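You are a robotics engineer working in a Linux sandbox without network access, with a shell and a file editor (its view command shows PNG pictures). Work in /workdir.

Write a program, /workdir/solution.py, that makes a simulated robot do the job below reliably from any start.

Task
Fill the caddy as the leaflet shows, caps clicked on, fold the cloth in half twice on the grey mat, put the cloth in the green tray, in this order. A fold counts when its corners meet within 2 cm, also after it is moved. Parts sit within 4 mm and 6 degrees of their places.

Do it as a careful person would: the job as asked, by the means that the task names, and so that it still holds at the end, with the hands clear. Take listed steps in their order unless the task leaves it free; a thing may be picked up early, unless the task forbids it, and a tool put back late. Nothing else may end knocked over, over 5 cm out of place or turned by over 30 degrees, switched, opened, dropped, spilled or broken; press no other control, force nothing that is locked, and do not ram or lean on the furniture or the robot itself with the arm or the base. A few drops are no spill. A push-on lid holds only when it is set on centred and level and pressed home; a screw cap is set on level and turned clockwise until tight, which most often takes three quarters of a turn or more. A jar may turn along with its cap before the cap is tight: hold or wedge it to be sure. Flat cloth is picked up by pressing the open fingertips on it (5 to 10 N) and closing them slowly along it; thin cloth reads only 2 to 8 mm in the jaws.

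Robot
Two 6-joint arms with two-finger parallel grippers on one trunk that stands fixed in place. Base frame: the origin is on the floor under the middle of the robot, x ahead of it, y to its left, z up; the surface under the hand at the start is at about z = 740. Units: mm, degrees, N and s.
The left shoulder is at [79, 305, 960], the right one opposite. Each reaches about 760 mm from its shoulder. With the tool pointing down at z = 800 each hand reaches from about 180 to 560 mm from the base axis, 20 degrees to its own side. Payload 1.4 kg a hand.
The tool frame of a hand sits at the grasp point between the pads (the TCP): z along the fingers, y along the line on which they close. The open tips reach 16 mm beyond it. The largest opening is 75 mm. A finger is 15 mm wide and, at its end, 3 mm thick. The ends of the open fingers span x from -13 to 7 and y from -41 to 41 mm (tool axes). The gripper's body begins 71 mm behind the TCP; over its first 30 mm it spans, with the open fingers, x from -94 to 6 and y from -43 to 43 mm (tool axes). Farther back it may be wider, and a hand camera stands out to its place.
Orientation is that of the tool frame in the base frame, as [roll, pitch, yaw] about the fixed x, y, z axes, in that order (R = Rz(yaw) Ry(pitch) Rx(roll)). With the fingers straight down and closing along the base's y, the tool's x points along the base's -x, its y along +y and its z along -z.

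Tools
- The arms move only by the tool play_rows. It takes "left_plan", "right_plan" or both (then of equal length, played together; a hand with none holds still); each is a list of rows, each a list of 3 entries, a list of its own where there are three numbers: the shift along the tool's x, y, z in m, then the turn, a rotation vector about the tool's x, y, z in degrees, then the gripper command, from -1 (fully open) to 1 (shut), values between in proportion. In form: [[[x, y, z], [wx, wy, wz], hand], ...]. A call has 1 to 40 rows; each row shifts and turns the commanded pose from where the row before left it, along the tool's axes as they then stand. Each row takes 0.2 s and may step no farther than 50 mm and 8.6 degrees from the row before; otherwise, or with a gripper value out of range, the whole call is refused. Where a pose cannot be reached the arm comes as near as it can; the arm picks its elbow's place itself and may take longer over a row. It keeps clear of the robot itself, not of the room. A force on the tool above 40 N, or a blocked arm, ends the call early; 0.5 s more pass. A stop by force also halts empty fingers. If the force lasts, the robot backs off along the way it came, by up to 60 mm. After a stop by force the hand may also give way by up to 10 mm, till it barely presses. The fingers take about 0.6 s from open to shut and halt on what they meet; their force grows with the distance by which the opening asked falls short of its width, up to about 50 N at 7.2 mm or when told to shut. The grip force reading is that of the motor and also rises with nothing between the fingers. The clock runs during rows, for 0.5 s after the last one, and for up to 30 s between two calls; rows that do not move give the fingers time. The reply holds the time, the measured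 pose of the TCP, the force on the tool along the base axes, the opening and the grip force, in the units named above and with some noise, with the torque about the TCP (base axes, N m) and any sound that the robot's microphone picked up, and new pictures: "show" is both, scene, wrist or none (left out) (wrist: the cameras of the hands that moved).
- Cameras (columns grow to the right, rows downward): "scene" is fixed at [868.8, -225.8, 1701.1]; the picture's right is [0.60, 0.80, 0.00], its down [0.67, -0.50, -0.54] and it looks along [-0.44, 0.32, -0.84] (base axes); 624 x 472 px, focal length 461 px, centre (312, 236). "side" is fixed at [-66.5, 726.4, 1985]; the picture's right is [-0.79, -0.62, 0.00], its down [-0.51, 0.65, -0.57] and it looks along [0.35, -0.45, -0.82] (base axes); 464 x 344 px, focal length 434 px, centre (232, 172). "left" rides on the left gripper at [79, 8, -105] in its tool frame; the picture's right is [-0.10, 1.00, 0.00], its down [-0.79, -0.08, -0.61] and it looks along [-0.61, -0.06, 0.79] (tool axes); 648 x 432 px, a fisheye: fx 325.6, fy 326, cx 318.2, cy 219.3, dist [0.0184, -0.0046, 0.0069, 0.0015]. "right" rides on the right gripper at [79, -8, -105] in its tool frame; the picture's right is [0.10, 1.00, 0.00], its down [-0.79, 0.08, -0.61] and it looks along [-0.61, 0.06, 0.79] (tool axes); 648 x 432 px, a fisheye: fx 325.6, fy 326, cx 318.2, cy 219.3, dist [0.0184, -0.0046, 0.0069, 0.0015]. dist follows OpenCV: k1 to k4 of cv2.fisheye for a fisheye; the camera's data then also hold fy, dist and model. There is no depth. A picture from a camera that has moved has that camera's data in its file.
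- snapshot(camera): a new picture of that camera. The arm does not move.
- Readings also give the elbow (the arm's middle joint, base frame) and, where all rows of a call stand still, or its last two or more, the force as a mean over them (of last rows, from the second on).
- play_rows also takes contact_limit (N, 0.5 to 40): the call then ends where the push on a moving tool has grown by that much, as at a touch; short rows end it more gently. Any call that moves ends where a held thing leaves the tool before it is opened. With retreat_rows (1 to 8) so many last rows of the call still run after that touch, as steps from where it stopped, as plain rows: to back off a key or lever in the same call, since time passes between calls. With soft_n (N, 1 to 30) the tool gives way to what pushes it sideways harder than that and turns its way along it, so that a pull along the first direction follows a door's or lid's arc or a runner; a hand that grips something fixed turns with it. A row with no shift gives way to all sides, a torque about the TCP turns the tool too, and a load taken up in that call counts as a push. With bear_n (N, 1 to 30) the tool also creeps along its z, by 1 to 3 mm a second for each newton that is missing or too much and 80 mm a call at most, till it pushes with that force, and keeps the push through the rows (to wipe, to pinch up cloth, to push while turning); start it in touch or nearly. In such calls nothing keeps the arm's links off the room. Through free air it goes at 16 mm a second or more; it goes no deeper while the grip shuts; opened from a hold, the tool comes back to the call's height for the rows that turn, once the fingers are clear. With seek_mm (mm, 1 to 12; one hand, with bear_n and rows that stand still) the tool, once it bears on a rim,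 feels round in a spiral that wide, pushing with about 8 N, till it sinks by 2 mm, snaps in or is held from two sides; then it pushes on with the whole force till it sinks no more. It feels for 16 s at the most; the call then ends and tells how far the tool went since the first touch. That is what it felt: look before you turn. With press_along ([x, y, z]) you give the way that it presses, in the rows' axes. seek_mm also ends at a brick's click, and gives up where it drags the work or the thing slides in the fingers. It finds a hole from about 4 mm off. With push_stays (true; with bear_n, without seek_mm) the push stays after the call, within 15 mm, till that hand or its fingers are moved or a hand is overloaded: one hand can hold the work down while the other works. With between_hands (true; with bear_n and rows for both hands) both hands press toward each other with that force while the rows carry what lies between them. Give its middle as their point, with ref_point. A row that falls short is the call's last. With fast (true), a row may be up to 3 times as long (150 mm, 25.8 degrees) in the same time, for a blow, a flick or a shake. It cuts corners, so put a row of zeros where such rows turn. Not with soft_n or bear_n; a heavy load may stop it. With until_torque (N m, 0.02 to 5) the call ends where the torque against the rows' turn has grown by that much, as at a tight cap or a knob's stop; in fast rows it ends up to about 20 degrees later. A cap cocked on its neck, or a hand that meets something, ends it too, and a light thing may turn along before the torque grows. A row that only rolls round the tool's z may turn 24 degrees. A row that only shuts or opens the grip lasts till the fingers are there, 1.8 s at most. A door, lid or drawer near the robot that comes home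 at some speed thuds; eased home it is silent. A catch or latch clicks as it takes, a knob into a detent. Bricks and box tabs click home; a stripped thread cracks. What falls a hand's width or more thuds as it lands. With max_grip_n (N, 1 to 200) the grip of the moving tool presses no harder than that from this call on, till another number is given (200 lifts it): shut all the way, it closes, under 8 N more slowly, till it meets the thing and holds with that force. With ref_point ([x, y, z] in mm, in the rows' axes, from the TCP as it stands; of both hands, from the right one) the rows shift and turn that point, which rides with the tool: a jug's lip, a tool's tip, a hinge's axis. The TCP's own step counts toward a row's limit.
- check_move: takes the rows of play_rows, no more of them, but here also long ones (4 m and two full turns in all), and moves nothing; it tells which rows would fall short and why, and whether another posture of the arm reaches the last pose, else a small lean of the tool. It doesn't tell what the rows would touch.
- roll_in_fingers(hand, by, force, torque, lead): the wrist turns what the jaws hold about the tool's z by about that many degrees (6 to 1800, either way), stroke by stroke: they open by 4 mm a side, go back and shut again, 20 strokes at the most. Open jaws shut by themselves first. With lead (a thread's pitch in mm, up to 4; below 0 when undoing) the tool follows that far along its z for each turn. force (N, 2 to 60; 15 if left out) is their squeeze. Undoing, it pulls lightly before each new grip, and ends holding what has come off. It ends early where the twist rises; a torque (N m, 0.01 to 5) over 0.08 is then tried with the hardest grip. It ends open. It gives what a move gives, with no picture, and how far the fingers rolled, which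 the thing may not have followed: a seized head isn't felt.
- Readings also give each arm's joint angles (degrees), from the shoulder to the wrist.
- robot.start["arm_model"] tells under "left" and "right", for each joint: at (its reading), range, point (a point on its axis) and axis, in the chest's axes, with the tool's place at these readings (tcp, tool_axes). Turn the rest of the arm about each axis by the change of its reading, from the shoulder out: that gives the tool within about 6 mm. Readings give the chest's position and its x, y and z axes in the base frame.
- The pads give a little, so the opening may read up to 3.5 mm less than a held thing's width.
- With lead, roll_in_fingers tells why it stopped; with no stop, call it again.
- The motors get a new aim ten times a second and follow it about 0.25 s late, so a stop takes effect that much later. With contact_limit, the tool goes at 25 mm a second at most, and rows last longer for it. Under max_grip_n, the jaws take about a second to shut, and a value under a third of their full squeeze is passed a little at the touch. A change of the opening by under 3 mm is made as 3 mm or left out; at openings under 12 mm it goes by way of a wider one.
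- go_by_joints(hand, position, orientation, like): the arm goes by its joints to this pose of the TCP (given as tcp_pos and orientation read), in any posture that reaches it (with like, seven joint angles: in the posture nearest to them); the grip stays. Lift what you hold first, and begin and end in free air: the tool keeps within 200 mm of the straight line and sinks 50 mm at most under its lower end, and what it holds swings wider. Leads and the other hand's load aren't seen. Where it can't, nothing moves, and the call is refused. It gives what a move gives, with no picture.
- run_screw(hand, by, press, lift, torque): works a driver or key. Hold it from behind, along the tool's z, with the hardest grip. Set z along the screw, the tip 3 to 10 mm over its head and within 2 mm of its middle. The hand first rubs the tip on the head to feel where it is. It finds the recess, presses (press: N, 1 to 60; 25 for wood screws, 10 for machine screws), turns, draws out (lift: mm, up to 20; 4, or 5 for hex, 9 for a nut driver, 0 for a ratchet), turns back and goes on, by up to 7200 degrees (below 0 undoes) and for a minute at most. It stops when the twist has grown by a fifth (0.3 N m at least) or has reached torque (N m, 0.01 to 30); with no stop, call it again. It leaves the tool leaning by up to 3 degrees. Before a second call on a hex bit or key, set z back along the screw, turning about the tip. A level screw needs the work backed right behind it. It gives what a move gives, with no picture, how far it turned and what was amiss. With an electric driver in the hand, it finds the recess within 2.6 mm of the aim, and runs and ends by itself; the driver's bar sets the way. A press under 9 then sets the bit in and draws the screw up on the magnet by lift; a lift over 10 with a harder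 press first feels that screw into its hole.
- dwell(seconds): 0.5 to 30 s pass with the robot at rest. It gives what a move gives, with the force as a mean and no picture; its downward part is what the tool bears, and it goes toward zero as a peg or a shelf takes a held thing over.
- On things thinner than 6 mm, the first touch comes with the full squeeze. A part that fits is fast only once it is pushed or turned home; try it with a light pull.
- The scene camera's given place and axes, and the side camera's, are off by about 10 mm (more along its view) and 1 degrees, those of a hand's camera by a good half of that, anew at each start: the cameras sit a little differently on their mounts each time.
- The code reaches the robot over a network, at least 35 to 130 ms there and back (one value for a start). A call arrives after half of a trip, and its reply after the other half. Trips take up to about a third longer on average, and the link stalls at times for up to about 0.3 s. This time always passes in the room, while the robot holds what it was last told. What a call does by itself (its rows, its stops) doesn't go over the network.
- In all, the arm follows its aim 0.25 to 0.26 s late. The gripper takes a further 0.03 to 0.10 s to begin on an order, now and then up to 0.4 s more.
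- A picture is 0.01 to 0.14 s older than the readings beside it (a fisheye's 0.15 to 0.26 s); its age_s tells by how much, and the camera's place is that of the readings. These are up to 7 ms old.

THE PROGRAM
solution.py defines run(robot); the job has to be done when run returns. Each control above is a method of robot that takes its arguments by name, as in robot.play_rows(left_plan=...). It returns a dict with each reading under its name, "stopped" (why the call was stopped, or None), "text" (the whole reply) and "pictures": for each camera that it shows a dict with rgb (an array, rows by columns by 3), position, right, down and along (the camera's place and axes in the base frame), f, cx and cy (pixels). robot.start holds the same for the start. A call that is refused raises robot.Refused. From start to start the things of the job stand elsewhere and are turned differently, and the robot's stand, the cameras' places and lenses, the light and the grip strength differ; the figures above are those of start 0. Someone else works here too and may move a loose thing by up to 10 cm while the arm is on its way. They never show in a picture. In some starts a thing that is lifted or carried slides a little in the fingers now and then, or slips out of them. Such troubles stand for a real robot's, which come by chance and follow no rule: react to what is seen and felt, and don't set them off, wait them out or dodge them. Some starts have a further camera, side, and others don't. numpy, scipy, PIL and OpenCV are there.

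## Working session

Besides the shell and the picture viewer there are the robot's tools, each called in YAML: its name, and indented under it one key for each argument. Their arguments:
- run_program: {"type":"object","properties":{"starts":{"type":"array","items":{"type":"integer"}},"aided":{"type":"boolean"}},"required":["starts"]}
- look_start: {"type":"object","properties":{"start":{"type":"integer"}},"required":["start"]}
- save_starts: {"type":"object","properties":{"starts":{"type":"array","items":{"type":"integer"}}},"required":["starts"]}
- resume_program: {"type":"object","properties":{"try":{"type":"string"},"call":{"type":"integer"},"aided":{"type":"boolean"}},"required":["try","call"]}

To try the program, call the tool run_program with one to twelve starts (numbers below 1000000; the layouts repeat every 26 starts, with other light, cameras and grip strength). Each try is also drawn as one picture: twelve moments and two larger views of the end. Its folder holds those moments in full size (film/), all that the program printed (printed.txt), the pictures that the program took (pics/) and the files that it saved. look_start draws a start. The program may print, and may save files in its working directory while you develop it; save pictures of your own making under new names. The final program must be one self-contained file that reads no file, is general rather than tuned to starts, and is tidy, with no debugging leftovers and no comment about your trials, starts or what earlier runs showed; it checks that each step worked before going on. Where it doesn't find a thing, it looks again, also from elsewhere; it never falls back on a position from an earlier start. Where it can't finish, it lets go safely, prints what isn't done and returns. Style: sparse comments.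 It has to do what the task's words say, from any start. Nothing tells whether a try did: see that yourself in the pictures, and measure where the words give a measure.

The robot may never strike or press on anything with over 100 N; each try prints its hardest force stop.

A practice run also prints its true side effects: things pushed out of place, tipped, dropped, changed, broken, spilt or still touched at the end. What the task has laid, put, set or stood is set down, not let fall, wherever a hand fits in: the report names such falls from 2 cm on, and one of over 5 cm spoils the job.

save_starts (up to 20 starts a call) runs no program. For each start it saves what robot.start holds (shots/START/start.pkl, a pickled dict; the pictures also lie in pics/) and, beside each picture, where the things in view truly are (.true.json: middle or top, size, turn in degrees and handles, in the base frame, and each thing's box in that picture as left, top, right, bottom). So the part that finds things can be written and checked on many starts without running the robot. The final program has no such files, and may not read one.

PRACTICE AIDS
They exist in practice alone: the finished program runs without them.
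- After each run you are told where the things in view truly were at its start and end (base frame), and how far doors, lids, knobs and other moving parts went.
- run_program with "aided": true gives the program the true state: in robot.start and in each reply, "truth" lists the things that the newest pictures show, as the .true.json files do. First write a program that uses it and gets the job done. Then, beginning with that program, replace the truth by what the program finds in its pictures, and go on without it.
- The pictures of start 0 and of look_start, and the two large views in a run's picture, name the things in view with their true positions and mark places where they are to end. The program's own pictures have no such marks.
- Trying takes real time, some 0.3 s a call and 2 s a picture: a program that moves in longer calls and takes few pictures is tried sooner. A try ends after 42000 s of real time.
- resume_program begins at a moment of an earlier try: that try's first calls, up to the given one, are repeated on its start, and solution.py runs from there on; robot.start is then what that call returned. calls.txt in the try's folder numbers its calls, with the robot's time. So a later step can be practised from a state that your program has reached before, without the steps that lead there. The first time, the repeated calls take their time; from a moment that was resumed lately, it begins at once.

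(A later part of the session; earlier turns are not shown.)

run_program:
  starts: [1015,1010,1011,1004,1038,1019,1067,1036,1037,1030,1012,1045]
  aided: true

```text
start 1015: the program ran to its end; ended at 665 s after 336 calls; force stops 0; side effects: none; picture: runs/214_start1015/film.png
truly, at the start (base frame, mm): marker caddy middle [689.0, 77.0, 763.0], turned -174.0 degrees; black marker middle [473.0, 147.0, 755.0], turned -90.0 degrees; blue marker middle [473.0, 235.0, 755.0], turned -90.0 degrees; red marker middle [473.0, 105.0, 755.0], turned -90.0 degrees; green marker middle [473.0, 191.0, 755.0], turned -90.0 degrees; board eraser middle [657.0, 225.0, 755.0], turned -103.0 degrees; board spray bottle middle [375.0, -120.0, 798.0], turned -109.0 degrees; black marker cap middle [454.0, 25.0, 750.0], turned 161.0 degrees; blue marker cap middle [392.0, -14.0, 750.0], turned -91.0 degrees; red marker cap middle [631.0, -65.0, 752.0], turned -139.0 degrees; green marker cap middle [362.0, 231.0, 750.0], turned 118.0 degrees; cloth middle [613.0, -254.0, 744.0], its own corners [[433.0, -133.0, 743.0], [491.0, -433.0, 743.0], [792.0, -370.0, 741.0], [738.0, -86.0, 743.0]], 99% lying open; grey mat top [584.0, -255.0, 742.0], turned -90.0 degrees; tray top [654.0, -588.0, 744.0], turned -84.0 degrees
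truly, at the end (base frame, mm): marker caddy middle [689.0, 77.0, 763.0], turned -174.0 degrees; black marker middle [473.0, 147.0, 755.0], turned -90.0 degrees; blue marker middle [473.0, 235.0, 755.0], turned -90.0 degrees; red marker middle [473.0, 105.0, 755.0], turned -90.0 degrees; green marker middle [473.0, 191.0, 755.0], turned -90.0 degrees; board eraser middle [657.0, 225.0, 755.0], turned -103.0 degrees; board spray bottle middle [627.0, 92.0, 804.0], turned -120.0 degrees; black marker cap middle [454.0, 25.0, 750.0], turned 161.0 degrees; blue marker cap middle [392.0, -14.0, 750.0], turned -91.0 degrees; red marker cap middle [628.0, -67.0, 752.0], turned -21.0 degrees; green marker cap middle [362.0, 231.0, 750.0], turned 118.0 degrees; cloth middle [633.0, -559.0, 760.0], its own corners [[650.0, -641.0, 774.0], [681.0, -687.0, 745.0], [684.0, -682.0, 746.0], [688.0, -439.0, 768.0]], 27% lying open; grey mat top [584.0, -255.0, 742.0], turned -90.0 degrees; tray top [639.0, -592.0, 744.0], turned -93.0 degrees
calls 336 real 895

start 1010: the program ran to its end; ended at 399 s after 185 calls; force stops 0; side effects: none; picture: runs/214_start1010/film.png
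truly, at the start (base frame, mm): marker caddy middle [589.0, 200.0, 763.0], turned -90.0 degrees; black marker middle [423.0, 297.0, 755.0], turned -90.0 degrees; blue marker middle [423.0, 385.0, 755.0], turned -90.0 degrees; red marker middle [423.0, 255.0, 755.0], turned -90.0 degrees; green marker middle [423.0, 341.0, 755.0], turned -90.0 degrees; board eraser middle [595.0, 369.0, 755.0], turned -155.0 degrees; board spray bottle middle [480.0, 180.0, 798.0], turned -35.0 degrees; black marker cap middle [350.0, 95.0, 750.0], turned 29.0 degrees; blue marker cap middle [322.0, 309.0, 750.0], turned 0.0 degrees; red marker cap middle [674.0, 239.0, 750.0], turned 13.0 degrees; green marker cap middle [475.0, 123.0, 750.0], turned -176.0 degrees; cloth middle [582.0, -85.0, 744.0], its own corners [[408.0, 44.0, 743.0], [451.0, -259.0, 743.0], [755.0, -209.0, 741.0], [715.0, 77.0, 743.0]], 99% lying open; grey mat top [534.0, -105.0, 742.0], turned -90.0 degrees; tray top [609.0, -443.0, 744.0], turned -91.0 degrees
truly, at the end (base frame, mm): marker caddy middle [589.0, 200.0, 763.0], turned -90.0 degrees; black marker middle [423.0, 297.0, 755.0], turned -90.0 degrees; blue marker middle [423.0, 385.0, 755.0], turned -90.0 degrees; red marker middle [423.0, 255.0, 755.0], turned -90.0 degrees; green marker middle [423.0, 341.0, 755.0], turned -90.0 degrees; board eraser middle [595.0, 369.0, 755.0], turned -155.0 degrees; board spray bottle middle [480.0, 180.0, 798.0], turned -35.0 degrees; black marker cap middle [350.0, 95.0, 750.0], turned 29.0 degrees; blue marker cap middle [322.0, 309.0, 750.0], turned 0.0 degrees; red marker cap middle [674.0, 239.0, 750.0], turned 13.0 degrees; green marker cap middle [475.0, 123.0, 750.0], turned -176.0 degrees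; cloth middle [602.0, -462.0, 753.0], its own corners [[671.0, -538.0, 745.0], [671.0, -528.0, 746.0], [669.0, -533.0, 745.0], [674.0, -531.0, 750.0]], 25% lying open; grey mat top [534.0, -105.0, 742.0], turned -90.0 degrees; tray top [597.0, -444.0, 744.0], turned -93.0 degrees
calls 185 real 655

start 1011: the program ran to its end; ended at 443 s after 208 calls; force stops 0; side effects: none; picture: runs/214_start1011/film.png
truly, at the start (base frame, mm): marker caddy middle [540.0, 184.0, 763.0], turned -91.0 degrees; black marker middle [373.0, 297.0, 755.0], turned -90.0 degrees; blue marker middle [373.0, 385.0, 755.0], turned -90.0 degrees; red marker middle [373.0, 255.0, 755.0], turned -90.0 degrees; green marker middle [373.0, 341.0, 755.0], turned -90.0 degrees; board eraser middle [633.0, 368.0, 755.0], turned -149.0 degrees; board spray bottle middle [518.0, 320.0, 798.0], turned -155.0 degrees; black marker cap middle [306.0, 106.0, 750.0], turned 169.0 degrees; blue marker cap middle [408.0, 153.0, 750.0], turned 133.0 degrees; red marker cap middle [688.0, 108.0, 750.0], turned 177.0 degrees; green marker cap middle [425.0, 99.0, 750.0], turned -174.0 degrees; cloth middle [439.0, -120.0, 744.0], its own corners [[269.0, 13.0, 741.0], [304.0, -290.0, 743.0], [609.0, -248.0, 743.0], [576.0, 38.0, 743.0]], 99% lying open; grey mat top [484.0, -105.0, 742.0], turned -90.0 degrees; tray top [595.0, -416.0, 744.0], turned -98.0 degrees
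truly, at the end (base frame, mm): marker caddy middle [540.0, 184.0, 763.0], turned -91.0 degrees; black marker middle [373.0, 297.0, 755.0], turned -90.0 degrees; blue marker middle [373.0, 385.0, 755.0], turned -90.0 degrees; red marker middle [373.0, 255.0, 755.0], turned -90.0 degrees; green marker middle [373.0, 341.0, 755.0], turned -90.0 degrees; board eraser middle [633.0, 368.0, 755.0], turned -149.0 degrees; board spray bottle middle [518.0, 320.0, 798.0], turned -155.0 degrees; black marker cap middle [306.0, 106.0, 750.0], turned 169.0 degrees; blue marker cap middle [408.0, 153.0, 750.0], turned 133.0 degrees; red marker cap middle [688.0, 108.0, 750.0], turned 177.0 degrees; green marker cap middle [425.0, 99.0, 750.0], turned -174.0 degrees; cloth middle [581.0, -438.0, 748.0], its own corners [[642.0, -517.0, 758.0], [643.0, -517.0, 757.0], [646.0, -516.0, 749.0], [647.0, -511.0, 756.0]], 26% lying open; grey mat top [484.0, -105.0, 742.0], turned -90.0 degrees; tray top [577.0, -419.0, 744.0], turned -100.0 degrees
calls 208 real 720

start 1004: the program ran to its end; ended at 469 s after 227 calls; force stops 0; side effects: none; picture: runs/214_start1004/film.png
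truly, at the start (base frame, mm): marker caddy middle [461.0, 209.0, 763.0], turned -90.0 degrees; black marker middle [323.0, 297.0, 755.0], turned -90.0 degrees; blue marker middle [323.0, 385.0, 755.0], turned -90.0 degrees; red marker middle [323.0, 255.0, 755.0], turned -90.0 degrees; green marker middle [323.0, 341.0, 755.0], turned -90.0 degrees; board eraser middle [592.0, 278.0, 755.0], turned 123.0 degrees; board spray bottle middle [276.0, 198.0, 798.0], turned 2.0 degrees; black marker cap middle [455.0, 365.0, 750.0], turned 0.0 degrees; blue marker cap middle [239.0, 141.0, 750.0], turned 23.0 degrees; red marker cap middle [629.0, 163.0, 750.0], turned -41.0 degrees; green marker cap middle [311.0, 132.0, 750.0], turned -89.0 degrees; cloth middle [464.0, -108.0, 744.0], its own corners [[281.0, 8.0, 743.0], [346.0, -291.0, 743.0], [646.0, -219.0, 741.0], [585.0, 63.0, 743.0]], 99% lying open; grey mat top [434.0, -105.0, 742.0], turned -90.0 degrees; tray top [643.0, -401.0, 744.0], turned -77.0 degrees
truly, at the end (base frame, mm): marker caddy middle [461.0, 209.0, 763.0], turned -90.0 degrees; black marker middle [323.0, 297.0, 755.0], turned -90.0 degrees; blue marker middle [323.0, 385.0, 755.0], turned -90.0 degrees; red marker middle [323.0, 255.0, 755.0], turned -90.0 degrees; green marker middle [323.0, 341.0, 755.0], turned -90.0 degrees; board eraser middle [592.0, 278.0, 755.0], turned 123.0 degrees; board spray bottle middle [276.0, 198.0, 798.0], turned 2.0 degrees; black marker cap middle [455.0, 365.0, 750.0], turned 0.0 degrees; blue marker cap middle [239.0, 141.0, 750.0], turned 23.0 degrees; red marker cap middle [629.0, 163.0, 750.0], turned -41.0 degrees; green marker cap middle [311.0, 132.0, 750.0], turned -89.0 degrees;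 cloth middle [647.0, -424.0, 750.0], its own corners [[728.0, -478.0, 749.0], [730.0, -478.0, 747.0], [737.0, -480.0, 746.0], [732.0, -477.0, 750.0]], 26% lying open; grey mat top [434.0, -105.0, 742.0], turned -90.0 degrees; tray top [634.0, -413.0, 744.0], turned -81.0 degrees
calls 227 real 719

start 1038: the program ran to its end; ended at 551 s after 291 calls; force stops 0; side effects: none; picture: runs/214_start1038/film.png
truly, at the start (base frame, mm): marker caddy middle [494.0, 211.0, 763.0], turned -103.0 degrees; black marker middle [323.0, 297.0, 755.0], turned -90.0 degrees; blue marker middle [323.0, 385.0, 755.0], turned -90.0 degrees; red marker middle [323.0, 255.0, 755.0], turned -90.0 degrees; green marker middle [323.0, 341.0, 755.0], turned -90.0 degrees; board eraser middle [544.0, 371.0, 755.0], turned -23.0 degrees; board spray bottle middle [612.0, 156.0, 798.0], turned 4.0 degrees; black marker cap middle [314.0, 115.0, 750.0], turned 28.0 degrees; blue marker cap middle [235.0, 128.0, 750.0], turned -21.0 degrees; red marker cap middle [294.0, 151.0, 750.0], turned -113.0 degrees; green marker cap middle [276.0, 432.0, 750.0], turned -65.0 degrees; cloth middle [481.0, -129.0, 744.0], its own corners [[315.0, 10.0, 743.0], [340.0, -294.0, 743.0], [647.0, -263.0, 741.0], [623.0, 24.0, 743.0]], 99% lying open; grey mat top [434.0, -105.0, 742.0], turned -90.0 degrees; tray top [644.0, -424.0, 744.0], turned -105.0 degrees; leaflet middle [771.0, 180.0, 873.0], turned -95.0 degrees
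truly, at the end (base frame, mm): marker caddy middle [494.0, 211.0, 763.0], turned -103.0 degrees; black marker middle [323.0, 297.0, 755.0], turned -90.0 degrees; blue marker middle [323.0, 385.0, 755.0], turned -90.0 degrees; red marker middle [323.0, 255.0, 755.0], turned -90.0 degrees; green marker middle [323.0, 341.0, 755.0], turned -90.0 degrees; board eraser middle [544.0, 371.0, 755.0], turned -23.0 degrees; board spray bottle middle [461.0, 158.0, 804.0], turned -117.0 degrees; black marker cap middle [314.0, 115.0, 750.0], turned 28.0 degrees; blue marker cap middle [235.0, 128.0, 750.0], turned -21.0 degrees; red marker cap middle [294.0, 151.0, 750.0], turned -113.0 degrees; green marker cap middle [276.0, 432.0, 750.0], turned -65.0 degrees; cloth middle [636.0, -443.0, 748.0], its own corners [[685.0, -531.0, 749.0], [687.0, -537.0, 747.0], [689.0, -531.0, 746.0], [685.0, -526.0, 750.0]], 27% lying open; grey mat top [434.0, -105.0, 742.0], turned -90.0 degrees; tray top [635.0, -428.0, 744.0], turned -107.0 degrees
calls 291 real 829

start 1019: the program ran to its end; ended at 443 s after 206 calls; force stops 0; side effects: none; picture: runs/214_start1019/film.png
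truly, at the start (base frame, mm): marker caddy middle [531.0, 163.0, 764.0], turned -99.0 degrees; black marker middle [323.0, 297.0, 755.0], turned -90.0 degrees; blue marker middle [323.0, 385.0, 755.0], turned -90.0 degrees; red marker middle [323.0, 255.0, 755.0], turned -90.0 degrees; green marker middle [323.0, 341.0, 755.0], turned -90.0 degrees; board eraser middle [517.0, 336.0, 755.0], turned -20.0 degrees; board spray bottle middle [419.0, 202.0, 798.0], turned -156.0 degrees; black marker cap middle [343.0, 101.0, 751.0], turned 99.0 degrees; blue marker cap middle [231.0, 158.0, 750.0], turned -84.0 degrees; red marker cap middle [426.0, 338.0, 750.0], turned -93.0 degrees; green marker cap middle [353.0, 176.0, 750.0], turned -27.0 degrees; cloth middle [416.0, -91.0, 744.0], its own corners [[245.0, 42.0, 743.0], [282.0, -262.0, 743.0], [587.0, -219.0, 743.0], [552.0, 67.0, 746.0]], 99% lying open; grey mat top [434.0, -105.0, 742.0], turned -90.0 degrees; tray top [625.0, -400.0, 744.0], turned -85.0 degrees
truly, at the end (base frame, mm): marker caddy middle [531.0, 163.0, 764.0], turned -99.0 degrees; black marker middle [323.0, 297.0, 755.0], turned -90.0 degrees; blue marker middle [323.0, 385.0, 755.0], turned -90.0 degrees; red marker middle [323.0, 255.0, 755.0], turned -90.0 degrees; green marker middle [323.0, 341.0, 755.0], turned -90.0 degrees; board eraser middle [517.0, 336.0, 755.0], turned -20.0 degrees; board spray bottle middle [419.0, 202.0, 798.0], turned -156.0 degrees; black marker cap middle [343.0, 101.0, 751.0], turned 99.0 degrees; blue marker cap middle [231.0, 158.0, 750.0], turned -84.0 degrees; red marker cap middle [426.0, 338.0, 750.0], turned -93.0 degrees; green marker cap middle [353.0, 176.0, 750.0], turned -27.0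 degrees; cloth middle [628.0, -422.0, 748.0], its own corners [[702.0, -489.0, 755.0], [702.0, -490.0, 754.0], [703.0, -490.0, 745.0], [703.0, -485.0, 756.0]], 27% lying open; grey mat top [434.0, -105.0, 742.0], turned -90.0 degrees; tray top [617.0, -408.0, 744.0], turned -87.0 degrees
calls 206 real 725

start 1067: the program ran to its end; ended at 544 s after 263 calls; force stops 0; side effects: none; picture: runs/214_start1067/film.png
truly, at the start (base frame, mm): marker caddy middle [689.0, 77.0, 763.0], turned -174.0 degrees; black marker middle [473.0, 147.0, 755.0], turned -90.0 degrees; blue marker middle [473.0, 235.0, 755.0], turned -90.0 degrees; red marker middle [473.0, 105.0, 755.0], turned -90.0 degrees; green marker middle [473.0, 191.0, 755.0], turned -90.0 degrees; board eraser middle [657.0, 225.0, 755.0], turned -103.0 degrees; board spray bottle middle [375.0, -120.0, 798.0], turned -109.0 degrees; black marker cap middle [454.0, 25.0, 750.0], turned 161.0 degrees; blue marker cap middle [392.0, -14.0, 750.0], turned -91.0 degrees; red marker cap middle [631.0, -65.0, 752.0], turned -139.0 degrees; green marker cap middle [362.0, 231.0, 750.0], turned 118.0 degrees; cloth middle [613.0, -254.0, 744.0], its own corners [[433.0, -133.0, 743.0], [491.0, -433.0, 743.0], [792.0, -370.0, 741.0], [738.0, -86.0, 743.0]], 99% lying open; grey mat top [584.0, -255.0, 742.0], turned -90.0 degrees; tray top [654.0, -588.0, 744.0], turned -84.0 degrees
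truly, at the end (base frame, mm): marker caddy middle [689.0, 77.0, 763.0], turned -174.0 degrees; black marker middle [473.0, 147.0, 755.0], turned -90.0 degrees; blue marker middle [473.0, 235.0, 755.0], turned -90.0 degrees; red marker middle [473.0, 105.0, 755.0], turned -90.0 degrees; green marker middle [473.0, 191.0, 755.0], turned -90.0 degrees; board eraser middle [657.0, 225.0, 755.0], turned -103.0 degrees; board spray bottle middle [628.0, 90.0, 804.0], turned -111.0 degrees; black marker cap middle [454.0, 25.0, 750.0], turned 161.0 degrees; blue marker cap middle [392.0, -14.0, 750.0], turned -91.0 degrees; red marker cap middle [631.0, -65.0, 752.0], turned -139.0 degrees; green marker cap middle [362.0, 231.0, 750.0], turned 118.0 degrees; cloth middle [628.0, -598.0, 755.0], its own corners [[694.0, -677.0, 748.0], [686.0, -680.0, 745.0], [697.0, -674.0, 745.0], [690.0, -674.0, 752.0]], 21% lying open; grey mat top [584.0, -255.0, 742.0], turned -90.0 degrees; tray top [633.0, -588.0, 744.0], turned -95.0 degrees
calls 263 real 794

start 1036: the program ran to its end; ended at 516 s after 242 calls; force stops 0; side effects: none; picture: runs/214_start1036/film.png
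truly, at the start (base frame, mm): marker caddy middle [589.0, 200.0, 763.0], turned -90.0 degrees; black marker middle [423.0, 297.0, 755.0], turned -90.0 degrees; blue marker middle [423.0, 385.0, 755.0], turned -90.0 degrees; red marker middle [423.0, 255.0, 755.0], turned -90.0 degrees; green marker middle [423.0, 341.0, 755.0], turned -90.0 degrees; board eraser middle [595.0, 369.0, 755.0], turned -155.0 degrees; board spray bottle middle [480.0, 180.0, 798.0], turned -35.0 degrees; black marker cap middle [350.0, 95.0, 750.0], turned 29.0 degrees; blue marker cap middle [322.0, 309.0, 750.0], turned 0.0 degrees; red marker cap middle [674.0, 239.0, 750.0], turned 13.0 degrees; green marker cap middle [475.0, 123.0, 750.0], turned -176.0 degrees; cloth middle [582.0, -85.0, 744.0], its own corners [[408.0, 44.0, 743.0], [451.0, -259.0, 743.0], [755.0, -209.0, 741.0], [715.0, 77.0, 743.0]], 99% lying open; grey mat top [534.0, -105.0, 742.0], turned -90.0 degrees; tray top [609.0, -443.0, 744.0], turned -91.0 degrees
truly, at the end (base frame, mm): marker caddy middle [589.0, 200.0, 763.0], turned -90.0 degrees; black marker middle [423.0, 297.0, 755.0], turned -90.0 degrees; blue marker middle [423.0, 385.0, 755.0], turned -90.0 degrees; red marker middle [423.0, 255.0, 755.0], turned -90.0 degrees; green marker middle [423.0, 341.0, 755.0], turned -90.0 degrees; board eraser middle [595.0, 369.0, 755.0], turned -155.0 degrees; board spray bottle middle [480.0, 180.0, 798.0], turned -35.0 degrees; black marker cap middle [350.0, 95.0, 750.0], turned 29.0 degrees; blue marker cap middle [322.0, 309.0, 750.0], turned 0.0 degrees; red marker cap middle [674.0, 239.0, 750.0], turned 13.0 degrees; green marker cap middle [475.0, 123.0, 750.0], turned -176.0 degrees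; cloth middle [610.0, -460.0, 749.0], its own corners [[687.0, -530.0, 747.0], [671.0, -533.0, 750.0], [674.0, -525.0, 745.0], [685.0, -523.0, 759.0]], 27% lying open; grey mat top [534.0, -105.0, 742.0], turned -90.0 degrees; tray top [599.0, -445.0, 744.0], turned -92.0 degrees
calls 242 real 837

start 1037: the program ran to its end; ended at 455 s after 224 calls; force stops 0; side effects: none; picture: runs/214_start1037/film.png
truly, at the start (base frame, mm): marker caddy middle [540.0, 184.0, 763.0], turned -91.0 degrees; black marker middle [373.0, 297.0, 755.0], turned -90.0 degrees; blue marker middle [373.0, 385.0, 755.0], turned -90.0 degrees; red marker middle [373.0, 255.0, 755.0], turned -90.0 degrees; green marker middle [373.0, 341.0, 755.0], turned -90.0 degrees; board eraser middle [633.0, 368.0, 755.0], turned -149.0 degrees; board spray bottle middle [518.0, 320.0, 798.0], turned -155.0 degrees; black marker cap middle [306.0, 106.0, 750.0], turned 169.0 degrees; blue marker cap middle [408.0, 153.0, 750.0], turned 133.0 degrees; red marker cap middle [688.0, 108.0, 750.0], turned 177.0 degrees; green marker cap middle [425.0, 99.0, 750.0], turned -174.0 degrees; cloth middle [439.0, -120.0, 744.0], its own corners [[269.0, 13.0, 741.0], [304.0, -290.0, 743.0], [609.0, -248.0, 743.0], [576.0, 38.0, 743.0]], 99% lying open; grey mat top [484.0, -105.0, 742.0], turned -90.0 degrees; tray top [595.0, -416.0, 744.0], turned -98.0 degrees
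truly, at the end (base frame, mm): marker caddy middle [540.0, 184.0, 763.0], turned -91.0 degrees; black marker middle [373.0, 297.0, 755.0], turned -90.0 degrees; blue marker middle [373.0, 385.0, 755.0], turned -90.0 degrees; red marker middle [373.0, 255.0, 755.0], turned -90.0 degrees; green marker middle [373.0, 341.0, 755.0], turned -90.0 degrees; board eraser middle [633.0, 368.0, 755.0], turned -149.0 degrees; board spray bottle middle [518.0, 320.0, 798.0], turned -155.0 degrees; black marker cap middle [306.0, 106.0, 750.0], turned 169.0 degrees; blue marker cap middle [408.0, 153.0, 750.0], turned 133.0 degrees; red marker cap middle [688.0, 108.0, 750.0], turned 177.0 degrees; green marker cap middle [425.0, 99.0, 750.0], turned -174.0 degrees; cloth middle [585.0, -403.0, 754.0], its own corners [[605.0, -472.0, 749.0], [645.0, -510.0, 755.0], [645.0, -505.0, 745.0], [623.0, -457.0, 749.0]], 29% lying open; grey mat top [484.0, -105.0, 742.0], turned -90.0 degrees; tray top [584.0, -415.0, 744.0], turned -99.0 degrees
calls 224 real 718

start 1030: the program ran to its end; ended at 490 s after 251 calls; force stops 0; side effects: none; picture: runs/214_start1030/film.png
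truly, at the start (base frame, mm): marker caddy middle [461.0, 209.0, 763.0], turned -90.0 degrees; black marker middle [323.0, 297.0, 755.0], turned -90.0 degrees; blue marker middle [323.0, 385.0, 755.0], turned -90.0 degrees; red marker middle [323.0, 255.0, 755.0], turned -90.0 degrees; green marker middle [323.0, 341.0, 755.0], turned -90.0 degrees; board eraser middle [592.0, 278.0, 755.0], turned 123.0 degrees; board spray bottle middle [276.0, 198.0, 798.0], turned 2.0 degrees; black marker cap middle [455.0, 365.0, 750.0], turned 0.0 degrees; blue marker cap middle [239.0, 141.0, 750.0], turned 23.0 degrees; red marker cap middle [629.0, 163.0, 750.0], turned -41.0 degrees; green marker cap middle [311.0, 132.0, 750.0], turned -89.0 degrees; cloth middle [464.0, -108.0, 744.0], its own corners [[281.0, 8.0, 743.0], [346.0, -291.0, 743.0], [646.0, -219.0, 741.0], [585.0, 63.0, 743.0]], 99% lying open; grey mat top [434.0, -105.0, 742.0], turned -90.0 degrees; tray top [643.0, -401.0, 744.0], turned -77.0 degrees
truly, at the end (base frame, mm): marker caddy middle [461.0, 209.0, 763.0], turned -90.0 degrees; black marker middle [323.0, 297.0, 755.0], turned -90.0 degrees; blue marker middle [323.0, 385.0, 755.0], turned -90.0 degrees; red marker middle [323.0, 255.0, 755.0], turned -90.0 degrees; green marker middle [323.0, 341.0, 755.0], turned -90.0 degrees; board eraser middle [592.0, 278.0, 755.0], turned 123.0 degrees; board spray bottle middle [276.0, 198.0, 798.0], turned 2.0 degrees; black marker cap middle [455.0, 365.0, 750.0], turned 0.0 degrees; blue marker cap middle [239.0, 141.0, 750.0], turned 23.0 degrees; red marker cap middle [629.0, 163.0, 750.0], turned -41.0 degrees; green marker cap middle [311.0, 132.0, 750.0], turned -89.0 degrees;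 cloth middle [650.0, -427.0, 751.0], its own corners [[730.0, -482.0, 764.0], [730.0, -482.0, 762.0], [722.0, -490.0, 757.0], [728.0, -474.0, 760.0]], 25% lying open; grey mat top [434.0, -105.0, 742.0], turned -90.0 degrees; tray top [634.0, -416.0, 744.0], turned -80.0 degrees
calls 251 real 786

start 1012: the program ran to its end; ended at 459 s after 225 calls; force stops 0; side effects: none; picture: runs/214_start1012/film.png
truly, at the start (base frame, mm): marker caddy middle [494.0, 211.0, 763.0], turned -103.0 degrees; black marker middle [323.0, 297.0, 755.0], turned -90.0 degrees; blue marker middle [323.0, 385.0, 755.0], turned -90.0 degrees; red marker middle [323.0, 255.0, 755.0], turned -90.0 degrees; green marker middle [323.0, 341.0, 755.0], turned -90.0 degrees; board eraser middle [544.0, 371.0, 755.0], turned -23.0 degrees; board spray bottle middle [612.0, 156.0, 798.0], turned 4.0 degrees; black marker cap middle [314.0, 115.0, 750.0], turned 28.0 degrees; blue marker cap middle [235.0, 128.0, 750.0], turned -21.0 degrees; red marker cap middle [294.0, 151.0, 750.0], turned -113.0 degrees; green marker cap middle [276.0, 432.0, 750.0], turned -65.0 degrees; cloth middle [481.0, -129.0, 744.0], its own corners [[315.0, 10.0, 743.0], [340.0, -294.0, 743.0], [647.0, -263.0, 741.0], [623.0, 24.0, 743.0]], 99% lying open; grey mat top [434.0, -105.0, 742.0], turned -90.0 degrees; tray top [644.0, -424.0, 744.0], turned -105.0 degrees
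truly, at the end (base frame, mm): marker caddy middle [474.0, 255.0, 763.0], turned -101.0 degrees; black marker middle [323.0, 297.0, 755.0], turned -90.0 degrees; blue marker middle [323.0, 385.0, 755.0], turned -90.0 degrees; red marker middle [323.0, 255.0, 755.0], turned -90.0 degrees; green marker middle [323.0, 341.0, 755.0], turned -90.0 degrees; board eraser middle [544.0, 371.0, 755.0], turned -23.0 degrees; board spray bottle middle [442.0, 200.0, 804.0], turned -9.0 degrees; black marker cap middle [314.0, 115.0, 750.0], turned 28.0 degrees; blue marker cap middle [235.0, 128.0, 750.0], turned -21.0 degrees; red marker cap middle [294.0, 151.0, 750.0], turned -113.0 degrees; green marker cap middle [276.0, 432.0, 750.0], turned -65.0 degrees; cloth middle [640.0, -443.0, 755.0], its own corners [[679.0, -526.0, 749.0], [686.0, -534.0, 750.0], [685.0, -530.0, 745.0], [681.0, -524.0, 750.0]], 25% lying open; grey mat top [434.0, -105.0, 742.0], turned -90.0 degrees; tray top [630.0, -427.0, 744.0], turned -106.0 degrees
calls 225 real 705

start 1045: the program ran to its end; ended at 487 s after 232 calls; force stops 0; side effects: none; picture: runs/214_start1045/film.png
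truly, at the start (base frame, mm): marker caddy middle [531.0, 163.0, 764.0], turned -99.0 degrees; black marker middle [323.0, 297.0, 755.0], turned -90.0 degrees; blue marker middle [323.0, 385.0, 755.0], turned -90.0 degrees; red marker middle [323.0, 255.0, 755.0], turned -90.0 degrees; green marker middle [323.0, 341.0, 755.0], turned -90.0 degrees; board eraser middle [517.0, 336.0, 755.0], turned -20.0 degrees; board spray bottle middle [419.0, 202.0, 798.0], turned -156.0 degrees; black marker cap middle [343.0, 101.0, 751.0], turned 99.0 degrees; blue marker cap middle [231.0, 158.0, 750.0], turned -84.0 degrees; red marker cap middle [426.0, 338.0, 750.0], turned -93.0 degrees; green marker cap middle [353.0, 176.0, 750.0], turned -27.0 degrees; cloth middle [416.0, -91.0, 744.0], its own corners [[245.0, 42.0, 743.0], [282.0, -262.0, 743.0], [587.0, -219.0, 743.0], [552.0, 67.0, 746.0]], 99% lying open; grey mat top [434.0, -105.0, 742.0], turned -90.0 degrees; tray top [625.0, -400.0, 744.0], turned -85.0 degrees
truly, at the end (base frame, mm): marker caddy middle [531.0, 163.0, 764.0], turned -99.0 degrees; black marker middle [323.0, 297.0, 755.0], turned -90.0 degrees; blue marker middle [323.0, 385.0, 755.0], turned -90.0 degrees; red marker middle [323.0, 255.0, 755.0], turned -90.0 degrees; green marker middle [323.0, 341.0, 755.0], turned -90.0 degrees; board eraser middle [517.0, 336.0, 755.0], turned -20.0 degrees; board spray bottle middle [419.0, 202.0, 798.0], turned -156.0 degrees; black marker cap middle [343.0, 101.0, 751.0], turned 99.0 degrees; blue marker cap middle [231.0, 158.0, 750.0], turned -84.0 degrees; red marker cap middle [426.0, 338.0, 750.0], turned -93.0 degrees; green marker cap middle [353.0, 176.0, 750.0], turned -27.0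 degrees; cloth middle [623.0, -425.0, 748.0], its own corners [[697.0, -492.0, 756.0], [698.0, -493.0, 756.0], [699.0, -493.0, 745.0], [694.0, -487.0, 757.0]], 27% lying open; grey mat top [434.0, -105.0, 742.0], turned -90.0 degrees; tray top [611.0, -418.0, 744.0], turned -88.0 degrees
calls 232 real 718
```

```bash
cd /workdir && python3 t162.py 214; python3 t180.py 214 | cut -c1-100; grep -ac "^scooped" runs/214_*/out.txt | tr '\n' ' ' | sed 's/runs.214_start//g; s/.out.txt//g'
```

```text
VF 214.1030 L16 r1 t6  F1  -3, -8|-11,  2 r  4, -4,  2 dc1   7,  9 up  -8, -1, 5| -6,  5, 5|-25,  2, 6 F2  -2,  1, 4| -4,  6, 3| -6,  4, 6  9/ 7 E 17/17
VF 214.1012 L24 r1 t6  F1  -3, -9| -6,  2 r  0, -1,  2 dc1   0,  0 up -16,  1, 3| -6, -3,11|-21, -2, 5 F2  -8, -4, 6| -2, -2, 9| -8, -3, 8 12/ 9 E 11/11
VF 214.1045 L5  r1 t6  F1  -3, -1| -7,  4 r -1,  1,  3 dc1   4,  4 up -20, -3, 3| -8,  3,10|-33,  4, 8 F2  -3,  0, 8| -1,  4, 8| -8,  4,10 13/ 9 E 14/ 8
VF 214.1067 L1  r1 t6  F1   1, -9| -8,  1 r  1, -1,  3 dc1   1,  0 up  -8, -1, 2| -6, -4, 2|-27, -6, 8 F2  -1,  1, 3| -2, -6, 1| -5,  4, 8 12/10 E 13/13
VF 214.1037 L23 r1 t6  F1  -8, -9| -2,  4 r -3,  1,  0 dc1   3, 13 up -16,  1, 4|-11, 12,10|-35,  6,11 F2 -11, -8, 4| -5,  9, 9|-10, 14, 8 23/23 E 58/57
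VF 214.1036 L22 r1 t6  F1   3, -7|-19,  7 r 21,-13, 11 dc1   3,  4 up   2, 22, 0| -3, -1, 2| -8, 13,23 F2   2, 22, 0| -3, -1, 2| -8, 13,23 28/24 E 19/17
VT 214.1011 L23 r1 t6  F1  -8, -7|-11,  1 r  2, -2, 13 dc1   3,  3 up  -9, -8, 6| -6, -3, 6|-27, -4, 6 F2  -4, -6, 5| -3, -1, 4| -7,  3, 6 10/ 9 E 10/ 8
VT 214.1019 L5  r1 t6  F1  -6, -7|-11,  2 r  6, -6,  6 dc1   0,  1 up  -6,-16, 5| -6, -4, 7|-19,-13, 6 F2   0, -7, 5| -3, -1, 4| -7, -1, 6  9/ 9 E 12/ 5
VT 214.1004 L16 r1 t6  F1  -7, -9|-15,  0 r -4,  2,  1 dc1   1,  0 up -23, -9, 4|-11,-10, 2|-30, -3, 5 F2 -11,-10, 3| -8, -9, 2| -7,  0, 4 15/15 E 10/ 9
VT 214.1010 L22 r1 t6  F1  -5,-10|-11, -2 r  8, -6,  4 dc1   0, 12 up  -7,-14, 3|-15, -1, 6|-23,  1,10 F2   3,-16, 1| -7,  0, 3| -8, -4, 6 19/18 E 10/10
VT 214.1038 L24 r1 t6  F1  -4, -6|-10, -4 r  2, -2,  5 dc1   7, 12 up -16,-21, 3| -8,  4, 2|-33, -9, 5 F2  -6,-12, 3| -6,  6, 1|-13,  1, 3 18/18 E 12/11
VT 214.1015 L1  r1 t6  F1  69,  2| -8, -1 r 23,-60, 85 dc1   3, 13 up -42,-21,20|-13,  4, 2|-192,130, 0 F2 -41,-24,18| -7, -1, 2|-192,130, 0 232/232 E 249/248
F 214.1012 L24 r11 z  0.7  3.3 slid  0.6 w 2.7 drag   0   0   0 r   0, -1,  2 F2 9 E 11
F 214.1067 L1  r7  z -0.7  2.7 slid -0.0 w 2.0 drag   0   0   1 r   1, -1,  3 F2 10 E 13
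T 214.1010 L22 r33 z -0.6  3.8 slid  0.6 w 2.7 drag   0   0   8 r   8, -6,  4 F2 18 E 10
T 214.1011 L23 r14 z -1.2  2.8 slid  2.0 w 2.3 drag   4   4   4 r   2, -2, 13 F2 9 E 8
F 214.1036 L22 r24 z -1.2  1.9 slid  0.5 w 3.5 drag   5   5   5 r  21,-13, 11 F2 24 E 17
F 214.1045 L5  r15 z -0.6  2.5 slid  3.6 w 2.1 drag   5   5   6 r  -1,  1,  3 F2 9 E 8
F 214.1037 L23 r9  z -2.0  1.5 slid  5.0 w 2.1 drag   6   7  11 r  -3,  1,  0 F2 23 E 57
7 low-drag F2 [9, 9, 10, 18]
1004:2 1010:1 1011:1 1012:1 1015:3 1019:2 1030:2 1036:1 1037:1 1038:3 1045:1 1067:1 
```

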